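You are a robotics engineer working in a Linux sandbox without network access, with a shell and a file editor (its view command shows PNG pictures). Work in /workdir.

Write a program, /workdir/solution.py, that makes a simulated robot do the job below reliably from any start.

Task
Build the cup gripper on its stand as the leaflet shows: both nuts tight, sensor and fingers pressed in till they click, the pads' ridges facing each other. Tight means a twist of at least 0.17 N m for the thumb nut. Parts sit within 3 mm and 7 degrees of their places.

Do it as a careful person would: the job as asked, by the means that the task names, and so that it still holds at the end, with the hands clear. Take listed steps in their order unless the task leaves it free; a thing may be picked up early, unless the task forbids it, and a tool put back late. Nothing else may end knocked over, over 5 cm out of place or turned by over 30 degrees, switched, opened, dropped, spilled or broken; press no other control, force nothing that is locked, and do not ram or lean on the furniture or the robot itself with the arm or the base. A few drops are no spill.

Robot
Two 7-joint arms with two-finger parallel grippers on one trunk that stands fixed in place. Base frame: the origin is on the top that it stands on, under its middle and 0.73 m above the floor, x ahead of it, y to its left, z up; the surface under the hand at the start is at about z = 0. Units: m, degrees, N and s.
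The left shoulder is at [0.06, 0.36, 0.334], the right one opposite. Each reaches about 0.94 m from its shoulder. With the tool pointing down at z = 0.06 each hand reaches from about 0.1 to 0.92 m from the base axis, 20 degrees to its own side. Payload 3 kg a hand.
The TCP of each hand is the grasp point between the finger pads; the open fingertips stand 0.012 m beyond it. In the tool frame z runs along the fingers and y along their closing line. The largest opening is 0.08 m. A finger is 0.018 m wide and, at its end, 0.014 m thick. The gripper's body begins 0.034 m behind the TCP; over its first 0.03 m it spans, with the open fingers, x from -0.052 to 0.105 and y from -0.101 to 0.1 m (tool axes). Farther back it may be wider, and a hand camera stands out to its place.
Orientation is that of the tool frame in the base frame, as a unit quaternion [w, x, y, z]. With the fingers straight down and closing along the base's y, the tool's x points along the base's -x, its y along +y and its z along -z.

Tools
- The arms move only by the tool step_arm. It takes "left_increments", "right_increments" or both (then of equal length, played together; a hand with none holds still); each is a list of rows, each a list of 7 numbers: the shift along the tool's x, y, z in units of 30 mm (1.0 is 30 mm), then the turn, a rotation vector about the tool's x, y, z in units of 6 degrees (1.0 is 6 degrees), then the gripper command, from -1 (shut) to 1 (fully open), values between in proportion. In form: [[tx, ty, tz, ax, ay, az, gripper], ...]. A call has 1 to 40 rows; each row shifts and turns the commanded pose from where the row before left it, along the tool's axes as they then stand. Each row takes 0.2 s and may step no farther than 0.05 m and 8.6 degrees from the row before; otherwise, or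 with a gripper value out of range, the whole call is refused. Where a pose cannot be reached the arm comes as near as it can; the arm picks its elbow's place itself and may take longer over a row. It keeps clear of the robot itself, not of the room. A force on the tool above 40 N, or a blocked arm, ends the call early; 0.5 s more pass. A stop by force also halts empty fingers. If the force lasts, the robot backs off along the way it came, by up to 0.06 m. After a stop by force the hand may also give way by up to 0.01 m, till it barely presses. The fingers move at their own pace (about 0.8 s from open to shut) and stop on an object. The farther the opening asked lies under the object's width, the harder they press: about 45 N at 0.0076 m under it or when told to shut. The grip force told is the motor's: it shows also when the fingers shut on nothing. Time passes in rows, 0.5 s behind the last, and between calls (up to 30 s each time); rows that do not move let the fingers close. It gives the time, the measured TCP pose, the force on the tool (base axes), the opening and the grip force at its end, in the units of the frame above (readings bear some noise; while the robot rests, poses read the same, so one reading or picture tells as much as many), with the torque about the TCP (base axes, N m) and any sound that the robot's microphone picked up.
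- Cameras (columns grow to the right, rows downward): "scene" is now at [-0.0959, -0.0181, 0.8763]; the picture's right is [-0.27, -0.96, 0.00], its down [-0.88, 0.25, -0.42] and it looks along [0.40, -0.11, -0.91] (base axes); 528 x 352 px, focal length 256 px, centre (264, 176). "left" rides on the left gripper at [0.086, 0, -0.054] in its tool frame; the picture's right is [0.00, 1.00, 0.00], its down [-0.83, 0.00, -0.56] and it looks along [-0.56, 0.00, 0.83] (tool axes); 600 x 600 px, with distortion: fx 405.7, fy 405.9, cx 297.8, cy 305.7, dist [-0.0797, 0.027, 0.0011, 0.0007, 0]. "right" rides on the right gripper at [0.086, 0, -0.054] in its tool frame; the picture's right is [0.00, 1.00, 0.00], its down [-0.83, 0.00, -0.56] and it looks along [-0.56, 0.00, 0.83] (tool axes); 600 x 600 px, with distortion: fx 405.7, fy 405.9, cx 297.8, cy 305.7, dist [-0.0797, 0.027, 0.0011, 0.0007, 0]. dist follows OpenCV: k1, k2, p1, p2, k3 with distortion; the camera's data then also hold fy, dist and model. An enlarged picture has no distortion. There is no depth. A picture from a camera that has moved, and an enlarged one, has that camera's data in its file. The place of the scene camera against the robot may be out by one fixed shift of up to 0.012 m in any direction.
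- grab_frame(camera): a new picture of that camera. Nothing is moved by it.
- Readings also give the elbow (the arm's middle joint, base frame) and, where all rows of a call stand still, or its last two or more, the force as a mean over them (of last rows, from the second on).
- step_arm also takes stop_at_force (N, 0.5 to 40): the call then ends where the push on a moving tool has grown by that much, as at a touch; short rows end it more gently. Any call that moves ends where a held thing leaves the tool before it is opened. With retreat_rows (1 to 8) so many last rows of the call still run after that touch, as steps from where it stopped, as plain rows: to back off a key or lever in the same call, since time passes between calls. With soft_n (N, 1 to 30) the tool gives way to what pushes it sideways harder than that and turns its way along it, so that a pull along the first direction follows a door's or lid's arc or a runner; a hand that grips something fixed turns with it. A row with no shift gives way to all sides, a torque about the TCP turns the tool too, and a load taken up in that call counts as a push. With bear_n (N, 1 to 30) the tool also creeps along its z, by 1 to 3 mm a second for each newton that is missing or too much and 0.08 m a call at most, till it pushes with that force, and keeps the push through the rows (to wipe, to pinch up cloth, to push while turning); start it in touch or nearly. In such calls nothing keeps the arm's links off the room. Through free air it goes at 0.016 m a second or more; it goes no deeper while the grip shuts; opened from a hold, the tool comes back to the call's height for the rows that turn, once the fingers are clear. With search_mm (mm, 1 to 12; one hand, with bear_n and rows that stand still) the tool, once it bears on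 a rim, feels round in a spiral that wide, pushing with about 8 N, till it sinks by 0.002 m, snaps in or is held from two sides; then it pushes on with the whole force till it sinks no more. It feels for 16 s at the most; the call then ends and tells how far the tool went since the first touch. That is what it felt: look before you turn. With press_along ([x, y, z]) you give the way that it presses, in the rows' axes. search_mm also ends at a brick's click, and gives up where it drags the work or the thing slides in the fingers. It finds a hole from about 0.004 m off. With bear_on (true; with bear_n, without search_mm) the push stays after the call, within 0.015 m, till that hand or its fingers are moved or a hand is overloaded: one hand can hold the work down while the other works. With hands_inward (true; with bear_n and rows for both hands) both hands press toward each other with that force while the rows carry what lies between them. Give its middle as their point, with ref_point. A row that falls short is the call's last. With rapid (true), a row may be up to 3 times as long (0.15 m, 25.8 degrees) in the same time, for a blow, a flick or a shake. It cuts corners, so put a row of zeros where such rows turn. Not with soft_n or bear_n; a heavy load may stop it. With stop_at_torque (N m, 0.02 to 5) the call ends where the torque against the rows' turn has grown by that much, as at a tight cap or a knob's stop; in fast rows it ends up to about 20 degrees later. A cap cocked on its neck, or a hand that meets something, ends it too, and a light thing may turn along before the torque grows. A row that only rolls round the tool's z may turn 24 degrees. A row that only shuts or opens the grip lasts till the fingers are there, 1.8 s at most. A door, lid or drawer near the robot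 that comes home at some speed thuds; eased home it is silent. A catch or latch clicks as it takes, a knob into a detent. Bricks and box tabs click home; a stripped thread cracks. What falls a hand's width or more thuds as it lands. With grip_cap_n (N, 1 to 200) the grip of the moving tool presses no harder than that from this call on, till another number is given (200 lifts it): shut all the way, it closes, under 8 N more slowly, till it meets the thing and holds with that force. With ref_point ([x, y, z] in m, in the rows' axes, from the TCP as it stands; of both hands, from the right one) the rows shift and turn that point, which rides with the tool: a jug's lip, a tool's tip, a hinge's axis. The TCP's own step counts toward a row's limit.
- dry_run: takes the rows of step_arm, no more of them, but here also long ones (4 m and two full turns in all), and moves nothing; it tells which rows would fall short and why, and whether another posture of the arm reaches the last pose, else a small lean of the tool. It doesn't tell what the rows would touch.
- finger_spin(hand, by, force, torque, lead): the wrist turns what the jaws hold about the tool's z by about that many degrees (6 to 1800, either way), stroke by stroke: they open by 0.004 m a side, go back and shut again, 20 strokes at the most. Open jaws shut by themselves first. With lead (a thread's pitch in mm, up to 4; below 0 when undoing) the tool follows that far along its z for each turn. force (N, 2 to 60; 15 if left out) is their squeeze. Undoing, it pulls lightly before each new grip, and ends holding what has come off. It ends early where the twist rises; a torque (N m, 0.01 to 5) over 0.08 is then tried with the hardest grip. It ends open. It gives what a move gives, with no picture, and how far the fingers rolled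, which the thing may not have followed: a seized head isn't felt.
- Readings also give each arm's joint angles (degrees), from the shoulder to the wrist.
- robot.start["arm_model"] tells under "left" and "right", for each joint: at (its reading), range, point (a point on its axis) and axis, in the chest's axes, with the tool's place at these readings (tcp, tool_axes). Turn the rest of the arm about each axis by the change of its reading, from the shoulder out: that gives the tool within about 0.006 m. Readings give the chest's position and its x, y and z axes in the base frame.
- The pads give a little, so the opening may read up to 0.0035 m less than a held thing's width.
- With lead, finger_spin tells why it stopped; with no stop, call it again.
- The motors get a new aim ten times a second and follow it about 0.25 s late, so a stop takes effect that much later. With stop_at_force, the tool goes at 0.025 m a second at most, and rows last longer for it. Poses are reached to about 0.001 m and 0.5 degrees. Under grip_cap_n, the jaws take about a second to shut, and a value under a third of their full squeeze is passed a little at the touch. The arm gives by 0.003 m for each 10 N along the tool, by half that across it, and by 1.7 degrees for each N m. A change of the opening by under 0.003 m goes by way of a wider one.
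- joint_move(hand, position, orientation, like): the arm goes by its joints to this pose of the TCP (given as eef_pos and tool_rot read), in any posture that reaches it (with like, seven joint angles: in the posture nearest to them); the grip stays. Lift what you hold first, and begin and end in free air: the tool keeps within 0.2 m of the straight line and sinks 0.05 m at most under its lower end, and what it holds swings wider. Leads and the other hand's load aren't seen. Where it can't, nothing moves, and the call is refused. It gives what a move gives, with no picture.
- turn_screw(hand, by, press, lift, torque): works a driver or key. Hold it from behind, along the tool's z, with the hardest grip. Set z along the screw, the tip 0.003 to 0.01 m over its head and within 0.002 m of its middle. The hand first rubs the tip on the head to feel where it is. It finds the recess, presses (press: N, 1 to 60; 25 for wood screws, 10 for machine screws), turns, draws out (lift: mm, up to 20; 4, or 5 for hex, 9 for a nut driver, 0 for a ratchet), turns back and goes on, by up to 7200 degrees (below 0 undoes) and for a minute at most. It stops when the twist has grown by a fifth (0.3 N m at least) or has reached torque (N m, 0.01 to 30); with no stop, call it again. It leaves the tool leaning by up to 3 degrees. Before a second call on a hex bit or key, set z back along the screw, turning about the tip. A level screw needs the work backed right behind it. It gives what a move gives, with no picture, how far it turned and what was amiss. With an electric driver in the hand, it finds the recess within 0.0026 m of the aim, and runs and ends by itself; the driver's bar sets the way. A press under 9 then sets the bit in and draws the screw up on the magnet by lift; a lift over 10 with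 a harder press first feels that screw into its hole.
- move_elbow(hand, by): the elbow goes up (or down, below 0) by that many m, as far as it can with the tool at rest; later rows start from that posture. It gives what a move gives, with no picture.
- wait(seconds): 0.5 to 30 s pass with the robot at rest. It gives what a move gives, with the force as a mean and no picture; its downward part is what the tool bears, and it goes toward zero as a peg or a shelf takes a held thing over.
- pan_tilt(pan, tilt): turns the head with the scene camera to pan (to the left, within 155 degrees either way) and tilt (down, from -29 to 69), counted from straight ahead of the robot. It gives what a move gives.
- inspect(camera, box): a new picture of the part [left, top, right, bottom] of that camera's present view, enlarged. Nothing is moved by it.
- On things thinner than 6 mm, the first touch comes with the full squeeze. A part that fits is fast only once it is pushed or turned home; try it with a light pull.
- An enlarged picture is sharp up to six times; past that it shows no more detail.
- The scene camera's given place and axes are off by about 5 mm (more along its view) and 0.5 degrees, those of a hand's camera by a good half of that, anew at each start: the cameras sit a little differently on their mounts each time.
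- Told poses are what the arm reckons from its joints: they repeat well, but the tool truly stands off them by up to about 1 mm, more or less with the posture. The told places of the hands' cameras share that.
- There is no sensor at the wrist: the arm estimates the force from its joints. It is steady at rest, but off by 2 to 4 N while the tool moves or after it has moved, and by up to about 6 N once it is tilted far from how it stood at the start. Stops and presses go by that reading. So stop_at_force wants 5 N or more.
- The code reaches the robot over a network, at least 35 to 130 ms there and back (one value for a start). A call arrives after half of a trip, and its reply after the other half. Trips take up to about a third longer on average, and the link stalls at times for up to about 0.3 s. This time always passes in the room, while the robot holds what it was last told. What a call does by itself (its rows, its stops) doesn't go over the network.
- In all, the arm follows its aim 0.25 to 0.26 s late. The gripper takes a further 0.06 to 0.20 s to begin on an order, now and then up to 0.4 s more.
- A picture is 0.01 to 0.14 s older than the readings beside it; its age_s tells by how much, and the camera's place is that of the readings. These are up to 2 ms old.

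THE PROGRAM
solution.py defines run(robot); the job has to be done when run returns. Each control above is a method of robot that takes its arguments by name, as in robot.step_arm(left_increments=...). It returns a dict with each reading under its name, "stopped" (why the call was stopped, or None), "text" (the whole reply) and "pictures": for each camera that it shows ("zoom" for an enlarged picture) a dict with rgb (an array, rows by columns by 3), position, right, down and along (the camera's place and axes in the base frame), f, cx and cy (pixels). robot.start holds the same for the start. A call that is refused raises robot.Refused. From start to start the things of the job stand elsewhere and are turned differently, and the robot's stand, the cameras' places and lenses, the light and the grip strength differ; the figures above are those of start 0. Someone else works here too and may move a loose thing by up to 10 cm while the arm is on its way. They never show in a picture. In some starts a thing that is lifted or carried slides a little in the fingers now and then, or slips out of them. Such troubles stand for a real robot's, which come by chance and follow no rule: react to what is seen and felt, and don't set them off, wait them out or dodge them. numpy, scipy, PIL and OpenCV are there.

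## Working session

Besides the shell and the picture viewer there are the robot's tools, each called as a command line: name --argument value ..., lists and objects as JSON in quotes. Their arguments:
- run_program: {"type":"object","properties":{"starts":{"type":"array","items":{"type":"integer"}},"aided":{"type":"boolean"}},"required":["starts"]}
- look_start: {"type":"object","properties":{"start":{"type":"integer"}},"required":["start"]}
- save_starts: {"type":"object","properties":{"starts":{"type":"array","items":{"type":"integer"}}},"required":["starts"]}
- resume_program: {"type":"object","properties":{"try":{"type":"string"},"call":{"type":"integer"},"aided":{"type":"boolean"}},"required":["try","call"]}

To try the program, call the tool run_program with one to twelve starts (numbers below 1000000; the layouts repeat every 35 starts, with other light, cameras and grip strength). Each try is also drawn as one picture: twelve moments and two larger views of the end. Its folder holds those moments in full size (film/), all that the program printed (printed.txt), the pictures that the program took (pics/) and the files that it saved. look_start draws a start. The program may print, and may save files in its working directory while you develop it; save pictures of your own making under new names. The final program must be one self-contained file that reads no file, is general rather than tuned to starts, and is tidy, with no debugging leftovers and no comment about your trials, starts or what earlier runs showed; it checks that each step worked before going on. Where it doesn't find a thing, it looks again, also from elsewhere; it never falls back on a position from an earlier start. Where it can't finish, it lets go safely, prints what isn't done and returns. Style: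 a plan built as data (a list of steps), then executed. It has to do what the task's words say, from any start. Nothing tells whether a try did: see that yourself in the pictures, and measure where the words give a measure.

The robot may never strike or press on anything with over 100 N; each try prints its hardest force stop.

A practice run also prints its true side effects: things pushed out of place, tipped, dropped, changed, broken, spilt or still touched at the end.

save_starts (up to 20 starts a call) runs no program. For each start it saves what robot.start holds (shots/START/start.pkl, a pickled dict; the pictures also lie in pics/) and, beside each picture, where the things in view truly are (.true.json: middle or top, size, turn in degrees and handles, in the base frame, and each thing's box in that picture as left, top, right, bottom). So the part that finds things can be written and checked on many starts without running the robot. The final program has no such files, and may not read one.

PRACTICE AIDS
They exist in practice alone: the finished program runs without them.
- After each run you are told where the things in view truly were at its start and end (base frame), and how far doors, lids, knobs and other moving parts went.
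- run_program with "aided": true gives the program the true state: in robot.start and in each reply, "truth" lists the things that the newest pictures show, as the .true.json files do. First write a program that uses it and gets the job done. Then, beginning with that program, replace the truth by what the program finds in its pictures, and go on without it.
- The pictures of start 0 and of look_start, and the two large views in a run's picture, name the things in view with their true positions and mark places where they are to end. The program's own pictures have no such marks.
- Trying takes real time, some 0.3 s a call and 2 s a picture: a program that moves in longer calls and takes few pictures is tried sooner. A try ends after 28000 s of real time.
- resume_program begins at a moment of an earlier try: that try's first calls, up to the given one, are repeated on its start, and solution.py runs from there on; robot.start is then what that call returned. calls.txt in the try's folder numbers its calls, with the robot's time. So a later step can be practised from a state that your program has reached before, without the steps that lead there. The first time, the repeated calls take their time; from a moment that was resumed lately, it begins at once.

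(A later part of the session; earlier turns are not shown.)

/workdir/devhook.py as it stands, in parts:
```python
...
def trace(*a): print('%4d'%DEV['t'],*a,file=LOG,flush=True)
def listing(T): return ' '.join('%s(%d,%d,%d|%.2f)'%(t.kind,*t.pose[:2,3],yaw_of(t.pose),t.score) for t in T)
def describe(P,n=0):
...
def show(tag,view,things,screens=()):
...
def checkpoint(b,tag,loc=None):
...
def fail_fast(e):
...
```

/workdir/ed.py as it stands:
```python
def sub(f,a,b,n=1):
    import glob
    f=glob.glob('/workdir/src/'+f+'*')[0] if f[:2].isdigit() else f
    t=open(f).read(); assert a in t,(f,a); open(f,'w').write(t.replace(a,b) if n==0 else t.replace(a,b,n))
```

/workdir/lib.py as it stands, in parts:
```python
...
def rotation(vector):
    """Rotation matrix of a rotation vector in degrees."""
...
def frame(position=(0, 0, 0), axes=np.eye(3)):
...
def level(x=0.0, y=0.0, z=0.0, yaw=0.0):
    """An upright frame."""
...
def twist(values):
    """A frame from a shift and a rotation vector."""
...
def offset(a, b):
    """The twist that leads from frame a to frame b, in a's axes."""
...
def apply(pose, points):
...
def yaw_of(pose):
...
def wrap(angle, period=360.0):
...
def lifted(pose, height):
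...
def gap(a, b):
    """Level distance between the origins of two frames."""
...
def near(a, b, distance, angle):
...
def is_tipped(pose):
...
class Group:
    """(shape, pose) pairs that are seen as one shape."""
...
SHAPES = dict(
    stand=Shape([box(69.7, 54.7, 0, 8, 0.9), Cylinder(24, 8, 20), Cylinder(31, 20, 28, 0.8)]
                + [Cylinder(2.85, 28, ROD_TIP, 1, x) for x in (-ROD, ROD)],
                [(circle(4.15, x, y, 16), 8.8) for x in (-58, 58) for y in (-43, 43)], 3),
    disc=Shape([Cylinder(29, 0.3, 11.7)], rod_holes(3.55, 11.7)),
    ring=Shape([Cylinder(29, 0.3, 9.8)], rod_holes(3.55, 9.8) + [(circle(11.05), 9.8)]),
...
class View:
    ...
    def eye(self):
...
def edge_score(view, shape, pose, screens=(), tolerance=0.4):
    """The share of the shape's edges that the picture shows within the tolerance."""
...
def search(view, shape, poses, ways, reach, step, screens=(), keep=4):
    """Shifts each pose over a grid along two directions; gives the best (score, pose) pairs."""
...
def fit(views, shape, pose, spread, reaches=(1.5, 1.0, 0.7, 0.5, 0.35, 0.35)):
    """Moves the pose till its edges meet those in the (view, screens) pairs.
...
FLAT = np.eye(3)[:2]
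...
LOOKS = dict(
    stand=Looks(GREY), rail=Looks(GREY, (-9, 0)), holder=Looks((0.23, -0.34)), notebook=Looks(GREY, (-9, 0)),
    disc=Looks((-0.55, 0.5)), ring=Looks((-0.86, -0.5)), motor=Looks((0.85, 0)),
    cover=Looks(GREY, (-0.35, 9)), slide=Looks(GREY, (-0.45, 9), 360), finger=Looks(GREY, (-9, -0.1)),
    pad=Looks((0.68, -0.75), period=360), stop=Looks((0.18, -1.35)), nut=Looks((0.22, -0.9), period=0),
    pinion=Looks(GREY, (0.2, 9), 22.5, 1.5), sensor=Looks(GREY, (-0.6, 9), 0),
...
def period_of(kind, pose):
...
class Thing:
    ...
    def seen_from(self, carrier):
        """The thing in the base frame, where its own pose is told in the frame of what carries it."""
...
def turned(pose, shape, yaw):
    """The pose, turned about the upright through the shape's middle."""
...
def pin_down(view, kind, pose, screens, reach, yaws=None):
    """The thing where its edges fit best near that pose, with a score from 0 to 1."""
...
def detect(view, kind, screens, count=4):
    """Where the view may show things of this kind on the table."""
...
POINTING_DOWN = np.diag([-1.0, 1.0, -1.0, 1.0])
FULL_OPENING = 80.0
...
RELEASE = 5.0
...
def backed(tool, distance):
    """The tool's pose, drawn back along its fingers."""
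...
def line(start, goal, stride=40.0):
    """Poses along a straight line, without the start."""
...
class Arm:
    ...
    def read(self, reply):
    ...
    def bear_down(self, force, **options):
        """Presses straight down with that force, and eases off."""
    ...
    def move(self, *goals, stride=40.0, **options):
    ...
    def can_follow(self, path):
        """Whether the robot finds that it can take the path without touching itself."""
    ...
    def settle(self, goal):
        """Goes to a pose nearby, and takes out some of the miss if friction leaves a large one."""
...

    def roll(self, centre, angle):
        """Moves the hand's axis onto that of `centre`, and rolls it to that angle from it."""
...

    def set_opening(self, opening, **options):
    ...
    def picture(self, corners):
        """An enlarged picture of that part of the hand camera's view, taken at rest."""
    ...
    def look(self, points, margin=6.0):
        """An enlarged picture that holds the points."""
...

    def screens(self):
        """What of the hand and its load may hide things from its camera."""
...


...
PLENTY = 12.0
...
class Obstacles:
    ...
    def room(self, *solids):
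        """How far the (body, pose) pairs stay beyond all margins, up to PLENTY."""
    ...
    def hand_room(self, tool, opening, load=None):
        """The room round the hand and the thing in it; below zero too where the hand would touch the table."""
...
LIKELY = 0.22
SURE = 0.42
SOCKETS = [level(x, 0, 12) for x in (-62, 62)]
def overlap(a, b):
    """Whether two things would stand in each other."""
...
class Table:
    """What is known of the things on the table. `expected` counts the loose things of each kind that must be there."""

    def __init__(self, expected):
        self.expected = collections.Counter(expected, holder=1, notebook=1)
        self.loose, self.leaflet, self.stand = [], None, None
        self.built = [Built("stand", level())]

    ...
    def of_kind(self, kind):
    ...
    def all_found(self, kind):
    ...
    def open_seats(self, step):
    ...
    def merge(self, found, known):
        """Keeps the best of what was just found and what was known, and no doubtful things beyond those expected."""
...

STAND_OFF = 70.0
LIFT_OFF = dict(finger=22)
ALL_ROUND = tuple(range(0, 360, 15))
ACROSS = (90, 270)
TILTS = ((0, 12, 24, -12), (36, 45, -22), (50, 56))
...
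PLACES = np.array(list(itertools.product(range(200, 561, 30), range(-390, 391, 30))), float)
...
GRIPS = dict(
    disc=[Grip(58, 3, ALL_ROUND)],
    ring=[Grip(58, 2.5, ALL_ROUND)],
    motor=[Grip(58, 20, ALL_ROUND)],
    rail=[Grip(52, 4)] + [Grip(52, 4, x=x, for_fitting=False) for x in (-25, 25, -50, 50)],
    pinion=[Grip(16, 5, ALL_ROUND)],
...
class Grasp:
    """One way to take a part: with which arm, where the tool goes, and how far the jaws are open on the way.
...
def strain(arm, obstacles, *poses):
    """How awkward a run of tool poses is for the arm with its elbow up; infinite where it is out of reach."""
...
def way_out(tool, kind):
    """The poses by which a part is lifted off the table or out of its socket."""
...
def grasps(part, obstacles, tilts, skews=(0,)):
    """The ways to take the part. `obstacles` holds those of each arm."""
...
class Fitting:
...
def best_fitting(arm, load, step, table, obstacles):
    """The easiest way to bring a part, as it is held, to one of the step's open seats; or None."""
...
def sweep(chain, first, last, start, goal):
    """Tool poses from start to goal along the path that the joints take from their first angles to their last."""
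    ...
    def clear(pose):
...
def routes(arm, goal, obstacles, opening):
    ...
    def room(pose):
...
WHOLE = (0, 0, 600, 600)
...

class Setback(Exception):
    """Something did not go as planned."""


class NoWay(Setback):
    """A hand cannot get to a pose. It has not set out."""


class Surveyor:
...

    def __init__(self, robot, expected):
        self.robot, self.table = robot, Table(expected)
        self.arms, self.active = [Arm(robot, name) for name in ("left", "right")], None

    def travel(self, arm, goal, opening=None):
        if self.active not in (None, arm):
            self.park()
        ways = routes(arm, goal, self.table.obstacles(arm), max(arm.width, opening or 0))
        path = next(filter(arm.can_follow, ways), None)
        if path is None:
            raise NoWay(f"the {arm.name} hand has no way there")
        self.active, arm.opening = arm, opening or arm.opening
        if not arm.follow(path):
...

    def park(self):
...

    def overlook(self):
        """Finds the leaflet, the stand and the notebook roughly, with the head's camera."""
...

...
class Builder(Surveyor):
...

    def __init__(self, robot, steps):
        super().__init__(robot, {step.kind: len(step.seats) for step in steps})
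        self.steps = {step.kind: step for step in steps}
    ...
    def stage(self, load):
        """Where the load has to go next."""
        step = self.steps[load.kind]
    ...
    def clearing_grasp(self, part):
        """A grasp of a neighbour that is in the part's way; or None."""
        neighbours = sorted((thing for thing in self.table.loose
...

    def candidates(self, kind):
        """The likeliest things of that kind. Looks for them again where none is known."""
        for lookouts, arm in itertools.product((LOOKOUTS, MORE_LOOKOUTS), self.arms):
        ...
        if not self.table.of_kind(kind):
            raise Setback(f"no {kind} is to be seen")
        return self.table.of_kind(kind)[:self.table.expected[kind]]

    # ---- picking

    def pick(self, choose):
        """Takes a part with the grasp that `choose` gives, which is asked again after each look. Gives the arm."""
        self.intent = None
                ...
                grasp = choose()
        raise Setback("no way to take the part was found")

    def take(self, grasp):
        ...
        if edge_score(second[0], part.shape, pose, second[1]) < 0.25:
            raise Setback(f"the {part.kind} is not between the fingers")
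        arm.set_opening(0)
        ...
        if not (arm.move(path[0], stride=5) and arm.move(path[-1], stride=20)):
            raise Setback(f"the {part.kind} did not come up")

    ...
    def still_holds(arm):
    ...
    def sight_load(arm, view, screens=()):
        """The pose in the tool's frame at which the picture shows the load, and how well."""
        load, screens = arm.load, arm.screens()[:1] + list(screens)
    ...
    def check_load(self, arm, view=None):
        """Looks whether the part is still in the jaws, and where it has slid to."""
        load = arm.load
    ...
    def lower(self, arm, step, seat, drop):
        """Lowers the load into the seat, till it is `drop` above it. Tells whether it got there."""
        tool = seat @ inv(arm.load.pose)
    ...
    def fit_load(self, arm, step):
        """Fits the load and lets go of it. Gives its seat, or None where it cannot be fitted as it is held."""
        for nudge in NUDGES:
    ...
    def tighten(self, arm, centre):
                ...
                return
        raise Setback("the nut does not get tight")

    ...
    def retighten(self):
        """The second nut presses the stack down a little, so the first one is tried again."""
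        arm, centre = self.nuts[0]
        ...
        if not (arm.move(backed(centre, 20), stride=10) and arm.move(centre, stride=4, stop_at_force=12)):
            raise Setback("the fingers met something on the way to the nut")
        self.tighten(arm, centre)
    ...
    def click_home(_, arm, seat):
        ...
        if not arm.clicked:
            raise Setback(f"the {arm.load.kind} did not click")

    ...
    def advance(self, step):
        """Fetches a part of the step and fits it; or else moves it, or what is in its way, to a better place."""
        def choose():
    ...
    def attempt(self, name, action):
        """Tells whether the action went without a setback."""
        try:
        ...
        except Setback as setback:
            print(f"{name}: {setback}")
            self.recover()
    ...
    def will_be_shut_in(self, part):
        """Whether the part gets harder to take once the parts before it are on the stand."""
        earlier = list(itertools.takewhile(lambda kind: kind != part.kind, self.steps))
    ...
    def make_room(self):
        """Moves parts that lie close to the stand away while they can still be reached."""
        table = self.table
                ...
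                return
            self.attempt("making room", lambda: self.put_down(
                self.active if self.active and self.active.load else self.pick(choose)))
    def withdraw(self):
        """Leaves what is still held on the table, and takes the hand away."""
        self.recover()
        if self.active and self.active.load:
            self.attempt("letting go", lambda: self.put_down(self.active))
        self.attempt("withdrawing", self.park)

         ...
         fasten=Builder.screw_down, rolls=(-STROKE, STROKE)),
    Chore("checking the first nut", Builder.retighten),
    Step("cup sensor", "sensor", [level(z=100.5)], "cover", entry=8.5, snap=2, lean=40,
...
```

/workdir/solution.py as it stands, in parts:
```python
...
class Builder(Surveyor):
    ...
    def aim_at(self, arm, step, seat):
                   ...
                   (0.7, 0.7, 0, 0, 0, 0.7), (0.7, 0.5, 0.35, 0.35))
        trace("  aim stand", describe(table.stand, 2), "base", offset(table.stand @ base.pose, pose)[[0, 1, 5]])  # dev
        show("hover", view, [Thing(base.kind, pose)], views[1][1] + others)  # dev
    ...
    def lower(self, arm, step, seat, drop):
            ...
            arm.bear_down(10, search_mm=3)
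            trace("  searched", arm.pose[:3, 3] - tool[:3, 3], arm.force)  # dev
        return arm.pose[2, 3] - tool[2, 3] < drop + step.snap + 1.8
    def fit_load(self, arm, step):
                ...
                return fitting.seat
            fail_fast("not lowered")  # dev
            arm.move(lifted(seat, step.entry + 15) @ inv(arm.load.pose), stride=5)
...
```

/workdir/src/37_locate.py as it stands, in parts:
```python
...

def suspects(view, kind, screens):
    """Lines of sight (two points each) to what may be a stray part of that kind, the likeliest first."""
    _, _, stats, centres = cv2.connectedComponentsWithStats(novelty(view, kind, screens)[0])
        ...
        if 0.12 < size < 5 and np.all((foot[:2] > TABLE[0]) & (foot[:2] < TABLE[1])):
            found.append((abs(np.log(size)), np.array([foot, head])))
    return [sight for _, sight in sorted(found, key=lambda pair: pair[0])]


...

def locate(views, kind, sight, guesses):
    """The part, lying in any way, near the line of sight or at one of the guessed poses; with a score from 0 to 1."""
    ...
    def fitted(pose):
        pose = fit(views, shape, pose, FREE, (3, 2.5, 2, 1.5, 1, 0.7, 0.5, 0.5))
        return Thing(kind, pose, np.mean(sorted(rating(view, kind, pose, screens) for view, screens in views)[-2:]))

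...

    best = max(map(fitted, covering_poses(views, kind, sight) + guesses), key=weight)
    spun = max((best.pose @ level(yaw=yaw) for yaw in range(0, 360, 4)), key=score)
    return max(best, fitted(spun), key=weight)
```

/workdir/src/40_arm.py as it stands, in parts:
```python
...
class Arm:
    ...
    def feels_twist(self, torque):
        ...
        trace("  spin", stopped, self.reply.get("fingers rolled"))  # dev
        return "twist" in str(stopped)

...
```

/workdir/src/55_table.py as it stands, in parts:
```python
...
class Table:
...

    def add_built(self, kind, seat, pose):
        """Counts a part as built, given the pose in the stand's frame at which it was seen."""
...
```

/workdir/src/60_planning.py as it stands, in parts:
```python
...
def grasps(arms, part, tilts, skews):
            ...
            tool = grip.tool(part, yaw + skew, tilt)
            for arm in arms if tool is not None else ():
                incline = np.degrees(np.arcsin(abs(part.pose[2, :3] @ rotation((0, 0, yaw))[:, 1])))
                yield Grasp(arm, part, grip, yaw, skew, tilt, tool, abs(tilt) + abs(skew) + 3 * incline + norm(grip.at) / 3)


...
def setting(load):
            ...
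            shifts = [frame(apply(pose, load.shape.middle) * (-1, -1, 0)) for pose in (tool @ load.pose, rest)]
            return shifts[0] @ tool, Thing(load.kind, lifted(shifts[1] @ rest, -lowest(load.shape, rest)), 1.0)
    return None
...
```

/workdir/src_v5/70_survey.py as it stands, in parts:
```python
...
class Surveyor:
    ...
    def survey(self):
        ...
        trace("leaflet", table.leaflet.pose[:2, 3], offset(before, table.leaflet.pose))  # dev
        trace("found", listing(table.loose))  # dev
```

```bash
cd /workdir
python3 - <<'EOF'
from ed import sub
# ---- 37
sub('37','''def suspects(view, kind, screens):
    """Lines of sight (two points each) to what may be a stray part of that kind, the likeliest first."""''','''def suspects(view, kind, screens):
    """What may be a stray part of that kind: how well its size suits, and the line of sight to it (two points)."""''')
sub('37','''            found.append((abs(np.log(size)), np.array([foot, head])))
    return [sight for _, sight in sorted(found, key=lambda pair: pair[0])]
''','''            found.append((min(size, 1 / size), np.array([foot, head])))
    view.cache.clear()
    return found


def cross(a, b):
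    """Whether two lines of sight meet."""
    return norm(np.linspace(*a, 30) - np.linspace(*b, 30), axis=1).min() < 15
''')
sub('37','''def locate(views, kind, sight, guesses):''','''def grounded(shape, pose):
    """The pose, set flat on the table if it is all but so."""
    middle = frame(apply(pose, shape.middle))
    flat = middle @ aligning(pose[:3, :3] @ np.round(pose[2, :3]), (0, 0, 1)) @ inv(middle) @ pose
    flat = lifted(flat, -lowest(shape, flat))
    return flat if abs(apply(flat, shape.corners) - apply(pose, shape.corners)).max() < 2 else pose


def locate(views, kind, sight, guesses):''')
sub('37','''        pose = fit(views, shape, pose, FREE, (3, 2.5, 2, 1.5, 1, 0.7, 0.5, 0.5))
''','''        pose = grounded(shape, fit(views, shape, pose, FREE, (3, 2.5, 2, 1.5, 1, 0.7, 0.5, 0.5)))
''')
sub('37','''    best = max(map(fitted, covering_poses(views, kind, sight) + guesses), key=weight)
''','''    guesses = guesses + [thing.pose for view, screens in views for thing in detect(view, kind, screens, 1)]
    best = max(map(fitted, covering_poses(views, kind, sight) + guesses), key=weight)
''')
# ---- 40
sub('40','return "twist" in str(stopped)','return "rose to the torque" in str(stopped)')
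sub('40','''    def screens(self):''','''    def still_holds(self):
        return bool(self.load) and self.opening == 0 and self.width > self.load.grip.width - 5

    def screens(self):''')
# ---- 55
sub('55','''    def __init__(self, expected):
        self.expected = collections.Counter(expected, holder=1, notebook=1)
''','''    def __init__(self, steps):
        self.steps = {step.kind: step for step in steps}
        self.expected = collections.Counter({step.kind: len(step.seats) for step in steps}, holder=1, notebook=1)
''')
sub('55','''    def add_built(self''','''    def berths(self, kind):
        """The places other than the table that are made for a part of that kind."""
        step = self.steps[kind]
        sockets = [holder.pose @ socket for holder in self.of_kind("holder") for socket in SOCKETS if kind == "finger"]
        return sockets + [self.stand @ seat for seat in self.open_seats(step) + (step.via.seats if step.via else [])]

    def add_built(self''')
# ---- 60
sub('60','''            for arm in arms if tool is not None else ():
                incline = np.degrees(np.arcsin(abs(part.pose[2, :3] @ rotation((0, 0, yaw))[:, 1])))
                yield Grasp(arm, part, grip, yaw, skew, tilt, tool, abs(tilt) + abs(skew) + 3 * incline + norm(grip.at) / 3)
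''','''            incline = np.degrees(np.arcsin(min(abs(part.pose[2, :3] @ rotation((0, 0, yaw))[:, 1]), 1)))
            cost = abs(tilt) + abs(skew) + 3 * incline + norm(grip.at) / 3
            yield from (Grasp(arm, part, grip, yaw, skew, tilt, tool, cost) for arm in arms
                        if tool is not None and norm(tool[:2, 3] - arm.chain.base) < REACH)
''')
sub('60','STAND_OFF = 70.0\n','STAND_OFF = 70.0\nREACH = 860.0\n')
sub('60','-lowest(load.shape, rest)), 1.0)','-lowest(load.shape, rest)), 0.6)')
# ---- 70
sub('70','''class Setback(Exception):
    """Something did not go as planned."""
''','''class Setback(Exception):
    """Something did not go as planned. `stray` is a part that may no longer be where it was thought to be."""

    def __init__(self, text, stray=None):
        super().__init__(text)
        self.stray = stray
''')
sub('70','''    def __init__(self, robot, expected):
        self.robot, self.table = robot, Table(expected)''','''    def __init__(self, robot, steps):
        self.robot, self.table = robot, Table(steps)''')
sub('70','''    def travel(self, arm, goal, opening=None):
        if self.active not in (None, arm):
            self.park()
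        ways = routes(arm, goal, self.table.obstacles(arm), max(arm.width, opening or 0))
        path = next(filter(arm.can_follow, ways), None)
        if path is None:
            raise NoWay(f"the {arm.name} hand has no way there")
''','''    def travel(self, arm, goal, opening=None, onward=None):
        """Takes the hand to the goal, if it can also go straight on from there to the `onward` pose."""
        if self.active not in (None, arm):
            self.park()
        onward = goal if onward is None else onward
        ways = itertools.islice(routes(arm, goal, self.table.obstacles(arm), max(arm.width, opening or 0)), 4)
        path = next((way for way in ways if arm.can_follow(way + line(goal, onward))), None)
        if path is None:
            arm.shunned.append(onward)
            raise NoWay(f"the {arm.name} hand has no way there")
''')
sub('70','''    def overlook(self):''','''    def circle_round(self, point):
        """Brings a hand's camera to one side of the point after another, and yields its arm each time."""
        arms = sorted(self.arms, key=lambda arm: norm(point[:2] - arm.chain.base) - 150 * (arm is self.active))
        for tilt, arm, turn in itertools.product((0, 25), arms, (-30, -150, 85, 30, -90)):
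            pose, obstacles = arm.vantage(point, turn, tilt, 290), self.table.obstacles(arm)
            if obstacles.hand_room(pose, FULL_OPENING) > 5 and strain(arm, obstacles, pose) < 60:
                with contextlib.suppress(NoWay):
                    self.travel(arm, pose, FULL_OPENING)
                    yield arm

    def examine(self, kind, sight):
        """Looks at a line of sight from three sides. Gives the part there or None, and what else may be the part."""
        table, views, leads = self.table, [], []
        for arm in itertools.islice(self.circle_round(0.8 * sight[0] + 0.2 * sight[1]), 3):
            views.append((arm.look(sight, SHAPES[kind].radius + 15), table.known(arm)))
            leads += suspects(arm.picture(WHOLE), kind, table.known(arm))
        if len(views) < 2:
            return None, leads
        part = locate(views, kind, sight, table.berths(kind))
        trace("  located", listing([part]), part.pose[2], len(views), sight[0], len(leads))  # dev
        for view, screens in views: show("locate", view, [part], screens)  # dev
        if part.score < SURE or any(overlap(part, other) for other in table.loose if other.score > SURE):
            return None, leads
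        return Thing(kind, part.pose, EXAMINED), leads

    def follow_up(self, kind, leads):
        """Examines one lead after another, the best-attested first. Gives the part, or None."""
        tried = []
        while leads and len(tried) < 5:
            tried.append(max(leads, key=lambda lead: sum(worth for worth, sight in leads if cross(sight, lead[1])))[1])
            part, more = self.examine(kind, tried[-1])
            if part:
                return part
            leads = [lead for lead in leads + more if not any(cross(lead[1], sight) for sight in tried)]
        return None

    def track_down(self, stray):
        """Looks for a part at and round the place where it was last. Gives it as it lies now, or None."""
        x, y, _ = stray.middle
        return self.follow_up(stray.kind, [(1, np.array([(x, y, 0), (x, y, HIGHEST_REST)]))])

    def search_table(self, kinds, lookouts):
        """Looks over the table again for parts that are missing, also for any that do not lie flat on it."""
        table, leads = self.table, collections.defaultdict(list)

        def missing():
            return [kind for kind in kinds if not table.all_found(kind)]

        for arm in sorted(self.arms, key=lambda arm: arm is not self.active):
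            for view, screens in self.sweep(arm, lookouts) if missing() else ():
                for kind in missing():
                    leads[kind] += suspects(view, kind, screens + table.known(arm))
        for kind in missing():
            part = self.follow_up(kind, leads[kind])
            table.merge([part] if part else [], table.loose)

    def overlook(self):''')
sub('70','''        trace("found", listing(table.loose))  # dev
''','''        trace("found", listing(table.loose))  # dev
        self.search_table(table.steps, MORE_LOOKOUTS)
        trace("missing", [kind for kind in table.steps if not table.all_found(kind)])  # dev
''')
EOF
cat > src/72_handler.py <<'EOF'
# ----------------------------------------------- taking parts, putting them down

ATTEMPTS = 16


class Handler(Surveyor):
    """Chooses grasps, takes parts, watches them in the jaws, and puts them down. `intent` is the grasp on its way."""

    def __init__(self, robot, steps):
        super().__init__(robot, steps)
        self.intent = None

    # ---- choosing

    def stage(self, load):
        """Where the load has to go next."""
        step = self.table.steps[load.kind]
        return step.via if load.tipped and step.via else step

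    def is_intended(self, grasp):
        return self.intent is not None and grasp.arm is self.intent.arm and near(grasp.tool, self.intent.tool, 12, 10)

    def best_grasp(self, parts, sequel, tiers, but=(), more=()):
        """The cheapest grasp in the first tier that has one; or None.

        `sequel` tells what it costs to go on from a load. Things in `but` count as gone, those in `more` as there."""
        obstacles = functools.lru_cache(lambda arm, part: self.table.obstacles(arm, [part, *but], more))
        for tilts, skews in tiers:
            options, rated = [grasp for part in parts for grasp in grasps(self.arms, part, tilts, skews)], {}
            for grasp in options:
                turn = norm(offset(grasp.arm.aim, grasp.tool)[3:])
                grasp.cost += turn / 30 + 20 * (grasp.arm is not self.active) + 50 * (not self.is_intended(grasp))
            for grasp in sorted(options, key=lambda grasp: grasp.cost):
                if len(rated) == 8 or any(cost < grasp.cost + 5 for cost in rated.values()):
                    break
                around = obstacles(grasp.arm, grasp.part)
                cost = sequel(grasp, around) if grasp.works(around) else np.inf
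                if cost < np.inf:
                    rated[grasp] = grasp.cost + cost
            if rated:
                return min(rated, key=rated.get)
        return None

    def useful_grasp(self, parts, tiers=TIERS[:len(TILTS)]):
        """A grasp with which a part can go straight to the stand, or else be turned the right way up; or None."""
        def fitting_cost(grasp, obstacles):
            load = grasp.load(grasp.tool)
            fitting = best_fitting(grasp.arm, load, self.stage(load), self.table, obstacles)
            return fitting.cost if fitting else np.inf

        def righting_cost(grasp, _):
            way = setting(grasp.load(grasp.tool))
            erectness = way[1].pose[2, 2] if way else -1
            return 100 * (1 - erectness) if erectness > grasp.part.pose[2, 2] + 0.25 else np.inf

        return (self.best_grasp(parts, fitting_cost, tiers)
                or self.best_grasp([part for part in parts if is_tipped(part.pose)], righting_cost, tiers))

    def any_grasp(self, parts, tiers=TIERS, but=(), more=()):
        """A grasp with which one of the parts can be moved; or None."""
        return self.best_grasp(parts, lambda grasp, _: 0 if setting(grasp.load(grasp.tool)) else np.inf, tiers, but, more)

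    def clearing_grasp(self, part):
        """A grasp of a neighbour that is in the part's way; or None."""
        neighbours = sorted((thing for thing in self.table.loose
                             if thing is not part and thing.kind in GRIPS and gap(thing.pose, part.pose) < 170),
                            key=lambda thing: norm(thing.cloud - part.middle, axis=1).min())
        for group in [[thing] for thing in neighbours] + [neighbours[:i + 1] for i in range(1, len(neighbours))]:
            grasp = self.any_grasp([part], but=group) and self.any_grasp(group)
            if grasp:
                return grasp
        return None

    def candidates(self, kind):
        """The likeliest things of that kind. Looks for them again where none is known."""
        for lookouts in (LOOKOUTS, MORE_LOOKOUTS):
            if not self.table.of_kind(kind):
                self.search_table([kind], lookouts)
        if not self.table.of_kind(kind):
            raise NotFound(f"no {kind} is to be seen")
        return self.table.of_kind(kind)[:self.table.expected[kind]]

    # ---- picking

    def pick(self, choose):
        """Takes a part with the grasp that `choose` gives, which is asked again after each look. Gives the arm."""
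        table, self.intent = self.table, None
        for _ in range(ATTEMPTS):
            grasp = choose()
            if grasp is None:
                break
            arm, part = grasp.arm, grasp.part
            if self.is_intended(grasp):
                self.take(grasp)
                return arm
            trace("grasp", arm.name, listing([part]), describe(grasp.tool), grasp.skew, grasp.opening, round(grasp.cost))  # dev
            with contextlib.suppress(NoWay):
                self.intent, count = None, min(len(table.of_kind(part.kind)), table.expected[part.kind])
                self.travel(arm, backed(grasp.tool, STAND_OFF), grasp.opening, grasp.tool)
                self.look_round(arm)
                if len(table.of_kind(part.kind)) < count:
                    raise Setback(f"the {part.kind} is no longer where it was", part)
                self.intent = grasp
        for arm in self.arms:
            arm.shunned.clear()
        raise Setback("no way to take the part was found")

    def take(self, grasp):
        """Comes down on the part from where the hand waits, shuts the jaws on it, and lifts it."""
        arm, part = grasp.arm, grasp.part
        self.table.loose.remove(part)
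        others = [thing.solid for thing in self.table.loose if thing.score > 0.35 and gap(thing.pose, part.pose) < 150]
        self.close_in(grasp, others)
        arm.set_opening(0)
        view, screens = arm.look(part.corners, 8), self.table.screens(arm) + others
        load, turnable = grasp.load(arm.pose), bool(period_of(part.kind, part.pose))
        pose = arm.pose @ load.pose
        guesses = search(view, part.shape, [turned(pose, part.shape, yaw) for yaw in (-3, -1.5, 0, 1.5, 3) if turnable or not yaw],
                         FLAT, 2 + abs(grasp.skew) / 4, 0.5, screens)
        held = fit([(view, screens)], part.shape, guesses[0][1] if guesses else pose, leeway(pose, 2, 0.1, 3 * turnable))
        show("held", view, [Thing(part.kind, held)], screens)  # dev
        arm.load, load.pose, load.score = load, inv(arm.pose) @ held, edge_score(view, part.shape, held, screens)
        load.bias = inv(load.pose) @ self.sight_load(arm, view, others)[0]
        trace("  took", "shut", offset(pose, held), "w", round(arm.width, 1), "bias", offset(np.eye(4), load.bias), round(load.score, 2))  # dev
        path = way_out(arm.aim, part)
        if not (arm.still_holds() and arm.move(path[0], stride=5, stop_at_force=25) and arm.move(path[-1], stride=20)):
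            arm.shunned.append(grasp.tool)
            raise Setback(f"the {part.kind} did not come up")

    def close_in(self, grasp, others):
        """Brings the open jaws round the part, and makes its pose exact from a picture above it and one at it."""
        arm, part = grasp.arm, grasp.part
        turnable = bool(period_of(part.kind, part.pose))
        spread = leeway(part.pose, 4, 1, 6 * turnable)
        first = arm.look(part.corners, 12), self.table.screens(arm) + others
        seen = pin_down(first[0], part.kind, part.pose, first[1], 4, (-4, -2, 0, 2, 4) if turnable else (0,))
        show("first", first[0], [seen], first[1])  # dev
        if seen.score < (LIKELY if part.score == EXAMINED else 0.5):
            raise Setback(f"the {part.kind} is not as it seemed", part)
        part.pose, arm.opening = fit([first], part.shape, seen.pose, spread), grasp.opening
        tool = grasp.grip.tool(part, grasp.yaw + grasp.skew, grasp.tilt)
        arrived = (tool is not None and arm.move(backed(tool, 50)) and arm.move(backed(tool, 6), stop_at_force=12)
                   and arm.move(tool, stride=2, stop_at_force=10))
        if not arrived:
            arm.shunned.append(grasp.tool)
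            raise Setback(f"the fingers did not get round the {part.kind}", part)
        second = arm.look(part.corners), self.table.screens(arm) + others
        before = part.pose  # dev
        part.pose = fit([first, second], part.shape, part.pose, spread)
        show("second", second[0], [part], second[1])  # dev
        trace("  close", round(seen.score, 2), offset(before, part.pose), round(edge_score(second[0], *part.solid, second[1]), 2))  # dev
        if edge_score(second[0], *part.solid, second[1]) < 0.25:
            raise Setback(f"the {part.kind} is not between the fingers", part)

    @staticmethod
    def sight_load(arm, view, screens=()):
        """The pose in the tool's frame at which the picture shows the load, and how well."""
        load, screens = arm.load, arm.screens()[:1] + list(screens)
        shape = Group([(load.shape, load.pose @ load.bias)])
        pose = fit([(view, screens)], shape, arm.pose, (1, 0.4, 1, 0.7, 2, 0.7), (1, 0.7, 0.5, 0.35, 0.35))
        if edge_score(view, shape, pose, screens) < 0.85 * load.score:
            poses = [arm.pose @ twist((0, 0, 0, 0, pitch, 0)) for pitch in np.arange(-30, 30.1, 2.5)]
            guesses = [fit([(view, screens)], shape, guess, (3, 0.4, 3, 0.7, 5, 0.7))
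                       for _, guess in search(view, shape, poses, arm.pose[:3, ::2].T[:2], 9, 0.75, screens)]
            pose = max([pose] + guesses, key=lambda guess: edge_score(view, shape, guess, screens))
        return inv(arm.pose) @ pose @ load.pose @ load.bias, edge_score(view, shape, pose, screens)

    @staticmethod
    def check_grip(arm):
        if not arm.still_holds():
            raise Setback(f"the {arm.load.kind} slipped out")

    def check_load(self, arm, view=None):
        """Looks whether the part is still in the jaws, and where it has slid to."""
        load = arm.load
        self.check_grip(arm)
        view = view or arm.look(load.seen_from(arm.pose).corners, 10)
        seen, score = self.sight_load(arm, view)
        trace("  load", offset(np.eye(4), seen @ inv(load.bias) @ inv(load.pose)), round(score, 2))  # dev
        if score > 0.5 * load.score:
            load.pose = seen @ inv(load.bias)
        show("load", view, [load.seen_from(arm.pose)], arm.screens()[:1])  # dev

    # ---- putting down

    def free_places(self, arm, tool, part):
        """Frames on the table, the best first, in which the arm can set down its load with the tool at that pose."""
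        obstacles = self.table.obstacles(arm)
        space = cKDTree(obstacles.points[:, :2]).query(PLACES)[0] - part.shape.radius
        outlying = np.maximum(abs(PLACES[:, 1]) - 240, 0) + np.maximum(300 - PLACES[:, 0], 0)
        costs = norm(PLACES - arm.aim[:2, 3], axis=1) - 5 * np.minimum(space, 70) + 1.5 * outlying
        for i in np.argsort(costs):
            if space[i] < 15 - part.shape.radius / 3 or norm(PLACES[i] - self.table.stand[:2, 3]) < 200:
                continue
            for yaw in sorted(range(-150, 181, 30), key=abs):
                place = level(*PLACES[i], 0, yaw_of(arm.aim @ POINTING_DOWN) + yaw)
                path = way_out(place @ tool, part)
                if (strain(arm, obstacles, place @ tool, path[-1]) < 30
                        and obstacles.room(part.seen_from(place).solid) >= PLENTY
                        and all(obstacles.hand_room(pose, arm.load.grip.width + 14) > 5 for pose in [place @ tool] + path)):
                    yield place

    def handy_place(self, arm, tool, part):
        """A free place from which the part can go on toward the stand; failing that, any free place."""
        self.intent = None
        some, all_places = itertools.tee(itertools.islice(self.free_places(arm, tool, part), 24))
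        tiers = TIERS[1:len(TILTS)] if is_tipped(part.pose) else [((0,), (0,))]
        return next(itertools.chain((place for place in some if self.useful_grasp([part.seen_from(place)], tiers)),
                                    all_places), None)

    def put_down(self, arm):
        """Leaves the load at a free place on the table, as nearly upright as can be."""
        load = arm.load
        self.check_load(arm)
        for _ in range(4):
            way = setting(load)
            place = self.handy_place(arm, *way) if way else None
            if place is None:
                break
            tool, part, held = place @ way[0], way[1].seen_from(place), load.pose
            trace("  put", listing([part]), part.pose[2], describe(tool))  # dev
            with contextlib.suppress(NoWay):
                self.travel(arm, way_out(tool, part)[-1], onward=tool)
                self.look_round(arm)
                self.check_load(arm)
                if near(held, load.pose, 1.5, 3) and self.set_down(arm, tool, part):
                    self.table.loose.append(part)
                    return
        raise Setback(f"no place was found for the {load.kind}")

    def set_down(self, arm, tool, part):
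        """Lowers the load till it touches the table, and lets go. Tells whether it did."""
        path, obstacles = way_out(tool, part), self.table.obstacles(arm)
        if obstacles.hand_room(path[0], arm.load.grip.width + 10, arm.load) < 1:
            return False
        if arm.move(*path[:0:-1], stride=20) and arm.move(path[0], stop_at_force=12):
            arm.move(lifted(tool, -1), stride=1, stop_at_force=6)
        self.check_grip(arm)
        if abs(arm.pose[2, 3] - tool[2, 3]) > 6:
            arm.shunned.append(tool)
            arm.move(*path[1:], stride=20)
            return False
        self.let_go(arm, 10)
        return True

    @staticmethod
    def let_go(arm, slack=RELEASE):
        arm.set_opening(max(arm.load.grip.width, arm.width) + slack)
        arm.load = None
        arm.back_off()
EOF
cat > src/75_builder.py <<'EOF'
# ---------------------------------------------------------------- building

TIGHT = 0.17
STROKE = 55.0
RUN_DOWN = 16
NUT_OPENING = 28.0
STAND_DOUBT = (0.6, 0.6, 0.25, 0.08, 0.08, 0.2)
NUDGES = [(0, 0), (0.9, 0), (-0.9, 0), (0, 0.9), (0, -0.9)]


class Builder(Handler):
    """Fits the parts and fastens them. `nuts` holds, for each nut's seat, the arm and the tool's pose that turn it."""

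    def __init__(self, robot, steps):
        super().__init__(robot, steps)
        self.nuts = []

    # ---- fitting

    def go_beside(self, arm, step, seat):
        """Takes the load to where the camera can look past it at the stand."""
        above = lifted(self.table.stand @ seat, step.entry + 30) @ inv(arm.load.pose)
        asides = [frame(way * self.table.stand[:3, 1]) @ above for way in (-step.aside, step.aside)]
        obstacles = self.table.obstacles(arm)
        for pose in sorted(asides, key=lambda pose: strain(arm, obstacles, pose)):
            with contextlib.suppress(NoWay):
                return self.travel(arm, pose, onward=above)
        return self.travel(arm, above)

    def aim_at(self, arm, step, seat):
        """Brings the load over the seat. Gives the seat's pose as the camera shows it; None if the load has slid."""
        table, load, held = self.table, arm.load, arm.load.pose
        self.go_beside(arm, step, seat)
        self.check_load(arm)
        if not near(held, load.pose, 1.5, 3):
            return None
        whole = Group([thing.solid for thing in table.built])
        views = [(arm.look(apply(table.stand, whole.corners)), arm.screens())]
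        table.stand = fit(views, whole, arm.stand, STAND_DOUBT)
        show("aside", views[0][0], table.assembly, views[0][1])  # dev
        hover = lifted(table.stand @ seat, step.entry + 6) @ inv(load.pose)
        if not (arm.move(lifted(hover, 24), lifted(hover, 10)) and arm.move(hover, stride=4, stop_at_force=12)):
            raise Setback(f"the {step.kind} did not get over its seat")
        view = arm.look(np.vstack([apply(table.stand @ seat, load.shape.corners), load.seen_from(arm.pose).corners]), 12)
        self.check_load(arm, view)
        if not near(held, load.pose, 1.5, 3):
            arm.move(lifted(hover, 24), stride=10)
            return None
        views.append((view, arm.screens()))
        table.stand = fit(views, whole, arm.stand, STAND_DOUBT)
        base = min((thing for thing in table.built if thing.kind == step.onto), key=lambda thing: gap(thing.pose, seat))
        others = [thing.seen_from(table.stand).solid for thing in table.built if thing is not base]
        pose = fit([(view, screens + others) for view, screens in views], base.shape, table.stand @ base.pose,
                   (0.7, 0.7, 0, 0, 0, 0.7), (0.7, 0.5, 0.35, 0.35))
        trace("  aim stand", describe(table.stand, 2), "base", offset(table.stand @ base.pose, pose)[[0, 1, 5]])  # dev
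        show("hover", view, [Thing(base.kind, pose)], views[1][1] + others)  # dev
        return pose @ inv(base.seat) @ seat

    def lower(self, arm, step, seat, drop):
        """Lowers the load into the seat, till it is `drop` above it. Tells whether it got there."""
        tool, enough = seat @ inv(arm.load.pose), drop + step.snap + 1.8
        if not arm.settle(lifted(tool, step.entry + 2)):
            return False
        aim, arm.clicked = lifted(arm.aim, -step.entry - 2), False
        if arm.move(lifted(aim, max(step.entry - 5, drop + 0.3)), stride=1.5, stop_at_force=14):
            trace("  entered", arm.pose[:3, 3] - tool[:3, 3], arm.force)  # dev
            if step.entry - 5 > drop:
                arm.move(lifted(aim, drop + 0.3), stride=4 if step.entry > 25 else 1.5, stop_at_force=14)
        trace("  lowered", arm.pose[:3, 3] - tool[:3, 3], arm.force)  # dev
        if arm.still_holds() and arm.pose[2, 3] - tool[2, 3] > max(step.entry - 3, enough):
            arm.bear_down(10, search_mm=3)
            trace("  searched", arm.pose[:3, 3] - tool[:3, 3], arm.force)  # dev
        return arm.still_holds() and arm.pose[2, 3] - tool[2, 3] < enough

    def fit_load(self, arm, step):
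        """Fits the load and lets go of it. Gives its seat, or None where it cannot be fitted as it is held."""
        table, nudges = self.table, list(NUDGES)
        for _ in range(ATTEMPTS):
            fitting = best_fitting(arm, arm.load, step, table, table.obstacles(arm))
            if fitting is None or not nudges:
                break
            trace("  fitting", describe(fitting.seat), fitting.drop, round(fitting.cost))  # dev
            with contextlib.suppress(NoWay):
                seat = self.aim_at(arm, step, fitting.seat)
                if seat is None:
                    continue
                seat = frame((*table.stand[:2, :2] @ nudges.pop(0), 0)) @ seat
                if self.lower(arm, step, seat, fitting.drop):
                    checkpoint(self, "lowered", locals())  # dev
                    if step.fasten:
                        step.fasten(self, arm, seat)
                    self.let_go(arm)
                    return fitting.seat
                self.check_grip(arm)
                fail_fast("not lowered")  # dev
                if not arm.move(lifted(seat, step.entry + 15) @ inv(arm.load.pose), stride=5, stop_at_force=25):
                    raise Setback(f"the {step.kind} is stuck")
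        return None

    def verify(self, arm, step, seat):
        """Looks whether the part sits in its seat, if need be from other sides too, and if so counts it as built."""
        table, shape = self.table, SHAPES[step.kind]
        whole = Group([thing.solid for thing in table.built])
        view = arm.look(apply(table.stand @ seat, shape.corners), 35)
        stand = fit([(view, arm.screens() + [(shape, table.stand @ seat)])], whole, table.stand, (0.7, 0.7, 0.4, 0.1, 0.1, 0.3))
        screens = arm.screens() + [thing.seen_from(stand).solid for thing in table.built]
        pose = fit([(view, screens)], shape, stand @ seat, (1, 1, 1, 0.5, 0.5, 2 if LOOKS[step.kind].period > 90 else 0))
        trace("  seat", offset(stand @ seat, pose), round(edge_score(view, shape, pose, screens), 2), "stand", offset(table.stand, stand))  # dev
        show("seat", view, [Thing(step.kind, pose)], screens)  # dev
        if edge_score(view, shape, pose, screens) > 0.3 and near(stand @ seat, pose, 2.5, 5):
            table.add_built(step.kind, seat, inv(stand) @ pose)
        else:
            print(f"{step.name}: the {step.kind} does not show in its seat")
            fail_fast("not in seat")  # dev
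            self.account_for(Thing(step.kind, stand @ seat), fastened=True)

    # ---- fastening

    @staticmethod
    def stroke(arm, centre):
        """Grips the nut anew and turns it clockwise. Once it is tight, the fingers slip on it."""
        if arm.set_opening(NUT_OPENING) and arm.roll(centre, -STROKE) and arm.set_opening(0):
            if arm.width < NUT_OPENING - 9:
                raise Setback("the nut is not between the fingers")
            arm.roll(lifted(centre, -1), STROKE)

    def tighten(self, arm, centre):
        """Turns the nut till it takes a twist well above what is asked, and then once more."""
        for _ in range(6):
            self.stroke(arm, centre)
            if arm.set_opening(NUT_OPENING) and arm.roll(centre, 0) and arm.feels_twist(1.3 * TIGHT):
                self.stroke(arm, centre)
                arm.set_opening(NUT_OPENING)
                arm.roll(centre, 0)
                return
        raise Setback("the nut does not get tight")

    def screw_down(self, arm, seat):
        centre = GRIPS["nut"][0].tool(Thing("nut", seat), yaw_of(inv(seat) @ arm.aim @ POINTING_DOWN), 0)
        arm.roll(arm.aim, STROKE)
        for _ in range(RUN_DOWN):
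            self.stroke(arm, centre)
        self.tighten(arm, centre)
        self.nuts.append((arm, centre))

    def retighten(self):
        """The second nut presses the stack down a little, so the first one is tried again."""
        def turn(arm, centre):
            self.travel(arm, backed(centre, 45), NUT_OPENING + 4)
            if not (arm.move(backed(centre, 20), stride=10) and arm.move(centre, stride=4, stop_at_force=12)):
                raise Setback("the fingers met something on the way to the nut")
            self.tighten(arm, centre)
            arm.back_off()

        if not any(self.attempt("checking the first nut", lambda: turn(*self.nuts[0])) for _ in range(3)):
            raise Setback("the first nut could not be checked")

    def press_home(self, arm, _):
        arm.bear_down(8)
        self.check_grip(arm)

    def click_home(self, arm, _):
        for force in (10, 18, 28):
            if not arm.clicked:
                self.check_grip(arm)
                arm.bear_down(force)
        if not arm.clicked:
            raise Setback(f"the {arm.load.kind} did not click")

    # ---- setbacks

    def account_for(self, stray, fastened=False):
        """Looks for a stray part. It counts as built if it sits in its seat as it should, and else as loose."""
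        table, step = self.table, self.table.steps[stray.kind]
        part = self.track_down(stray)
        if part is None:
            return
        pose, period = inv(table.stand) @ part.pose, LOOKS[part.kind].period
        for seat in table.open_seats(step) if fastened or not step.fasten else ():
            yaw = yaw_of(inv(seat) @ pose)
            seat = seat @ level(yaw=min(step.turns, key=lambda turn: abs(wrap(turn - yaw))) if period > 90 else yaw)
            if near(seat, pose, 2.5, 5):
                table.add_built(part.kind, seat, pose)
                return
        table.merge([part], table.loose)

    def recover(self, stray):
        """Brings the working hand into free air after a setback, and looks for a part that has gone astray."""
        arm = self.active
        low = arm is not None and arm.aim[2, 3] < 200
        if arm and arm.load:
            if not arm.still_holds() or low and not arm.move(lifted(arm.aim, 45), stride=5, stop_at_force=20):
                stray = arm.load.seen_from(arm.pose)
                self.let_go(arm)
        elif low:
            arm.set_opening(max(arm.opening, arm.width + RELEASE * (arm.opening == 0)))
            arm.back_off()
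        if stray:
            self.account_for(stray)

    def attempt(self, name, action):
        """Tells whether the action went without a setback."""
        try:
            action()
        except Setback as setback:
            print(f"{name}: {setback}")
            fail_fast(setback)  # dev
            with contextlib.suppress(Setback):
                self.recover(setback.stray)
            return False
        return True

    # ---- the steps of the plan

    def hand_with(self, choose):
        """The arm that holds a part; if none does, one is picked first."""
        return self.active if self.active and self.active.load else self.pick(choose)

    def advance(self, step):
        """Fetches a part of the step and fits it; or else moves it, or what is in its way, to a better place."""
        def choose():
            parts = self.table.of_kind(step.kind)[:self.table.expected[step.kind]]
            return self.useful_grasp(parts) or self.any_grasp(parts) or next(filter(None, map(self.clearing_grasp, parts)), None)

        arm = self.hand_with(choose)
        stage = self.stage(arm.load)
        seat = self.fit_load(arm, stage) if stage.kind == step.kind else None
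        if seat is None:
            self.put_down(arm)
        elif stage is step:
            self.verify(arm, step, seat)
        else:
            self.table.loose.append(Thing(step.kind, self.table.stand @ seat, EXAMINED))

    def add_parts(self, step):
        table, searches = self.table, [LOOKOUTS, MORE_LOOKOUTS] * 3
        for arm in self.arms:
            arm.shunned.clear()
        for _ in range(ATTEMPTS * len(step.seats)):
            if not table.open_seats(step):
                return
            checkpoint(self, step.kind)  # dev
            if table.of_kind(step.kind) or self.active and self.active.load:
                self.attempt(step.name, lambda: self.advance(step))
            elif searches:
                self.attempt(step.name, lambda: self.search_table([step.kind], searches.pop(0)))
            else:
                raise Setback(f"no {step.kind} is to be seen")
        if table.open_seats(step):
            raise Setback("it did not work in many attempts")

    def will_be_shut_in(self, part):
        """Whether the part gets harder to take once the parts before it are on the stand."""
        table = self.table
        earlier = list(itertools.takewhile(lambda kind: kind != part.kind, table.steps))
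        more = [Thing(kind, table.stand @ seat) for kind in earlier for seat in table.open_seats(table.steps[kind])]
        gone = [thing for thing in table.loose if thing.kind in earlier]
        tier = next((tier for tier in TIERS if self.any_grasp([part], [tier], gone)), None)
        return tier is not None and not self.any_grasp([part], [tier], gone, more)

    def make_room(self):
        """Moves parts that lie close to the stand away while they can still be reached."""
        table = self.table

        def choose():
            return self.any_grasp([thing for thing in table.loose if thing.kind in GRIPS and thing.kind != "finger"
                                   and gap(thing.pose, table.stand) < 190 and self.will_be_shut_in(thing)])

        for _ in range(ATTEMPTS):
            if not (self.active and self.active.load or choose()):
                return
            checkpoint(self, "room")  # dev
            self.attempt("making room", lambda: self.put_down(self.hand_with(choose)))

    def withdraw(self):
        """Leaves what is still held on the table, and takes the hand away."""
        if self.active and self.active.load:
            self.attempt("letting go", lambda: self.put_down(self.active))
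        for _ in range(2):
            self.attempt("withdrawing", self.park)
EOF
python3 - <<'EOF'
from ed import sub
import re
t=open('/workdir/src/72_handler.py').read()
a=t.index('    def candidates(self, kind):'); b=t.index('    # ---- picking')
open('/workdir/src/72_handler.py','w').write(t[:a]+t[b:])
sub('40','''    def roll(self, centre, angle):''','''    def back_off(self):
        """Draws the open fingers back from what is between them, slowly at first."""
        self.move(backed(self.aim, 15), stride=4)
        self.move(backed(self.aim, 50), stride=20)

    def roll(self, centre, angle):''')
sub('75','''`nuts` holds, for each nut's seat, the arm and the tool's pose that turn it."""''','''`nuts` holds the arm and the tool's pose with which each nut was turned."""''')
EOF
./build.sh lib.py && python3 -c "import lib" && python3 -m pyflakes lib.py 2>&1 | head
```

```text
python3.13: No module named pyflakes
```

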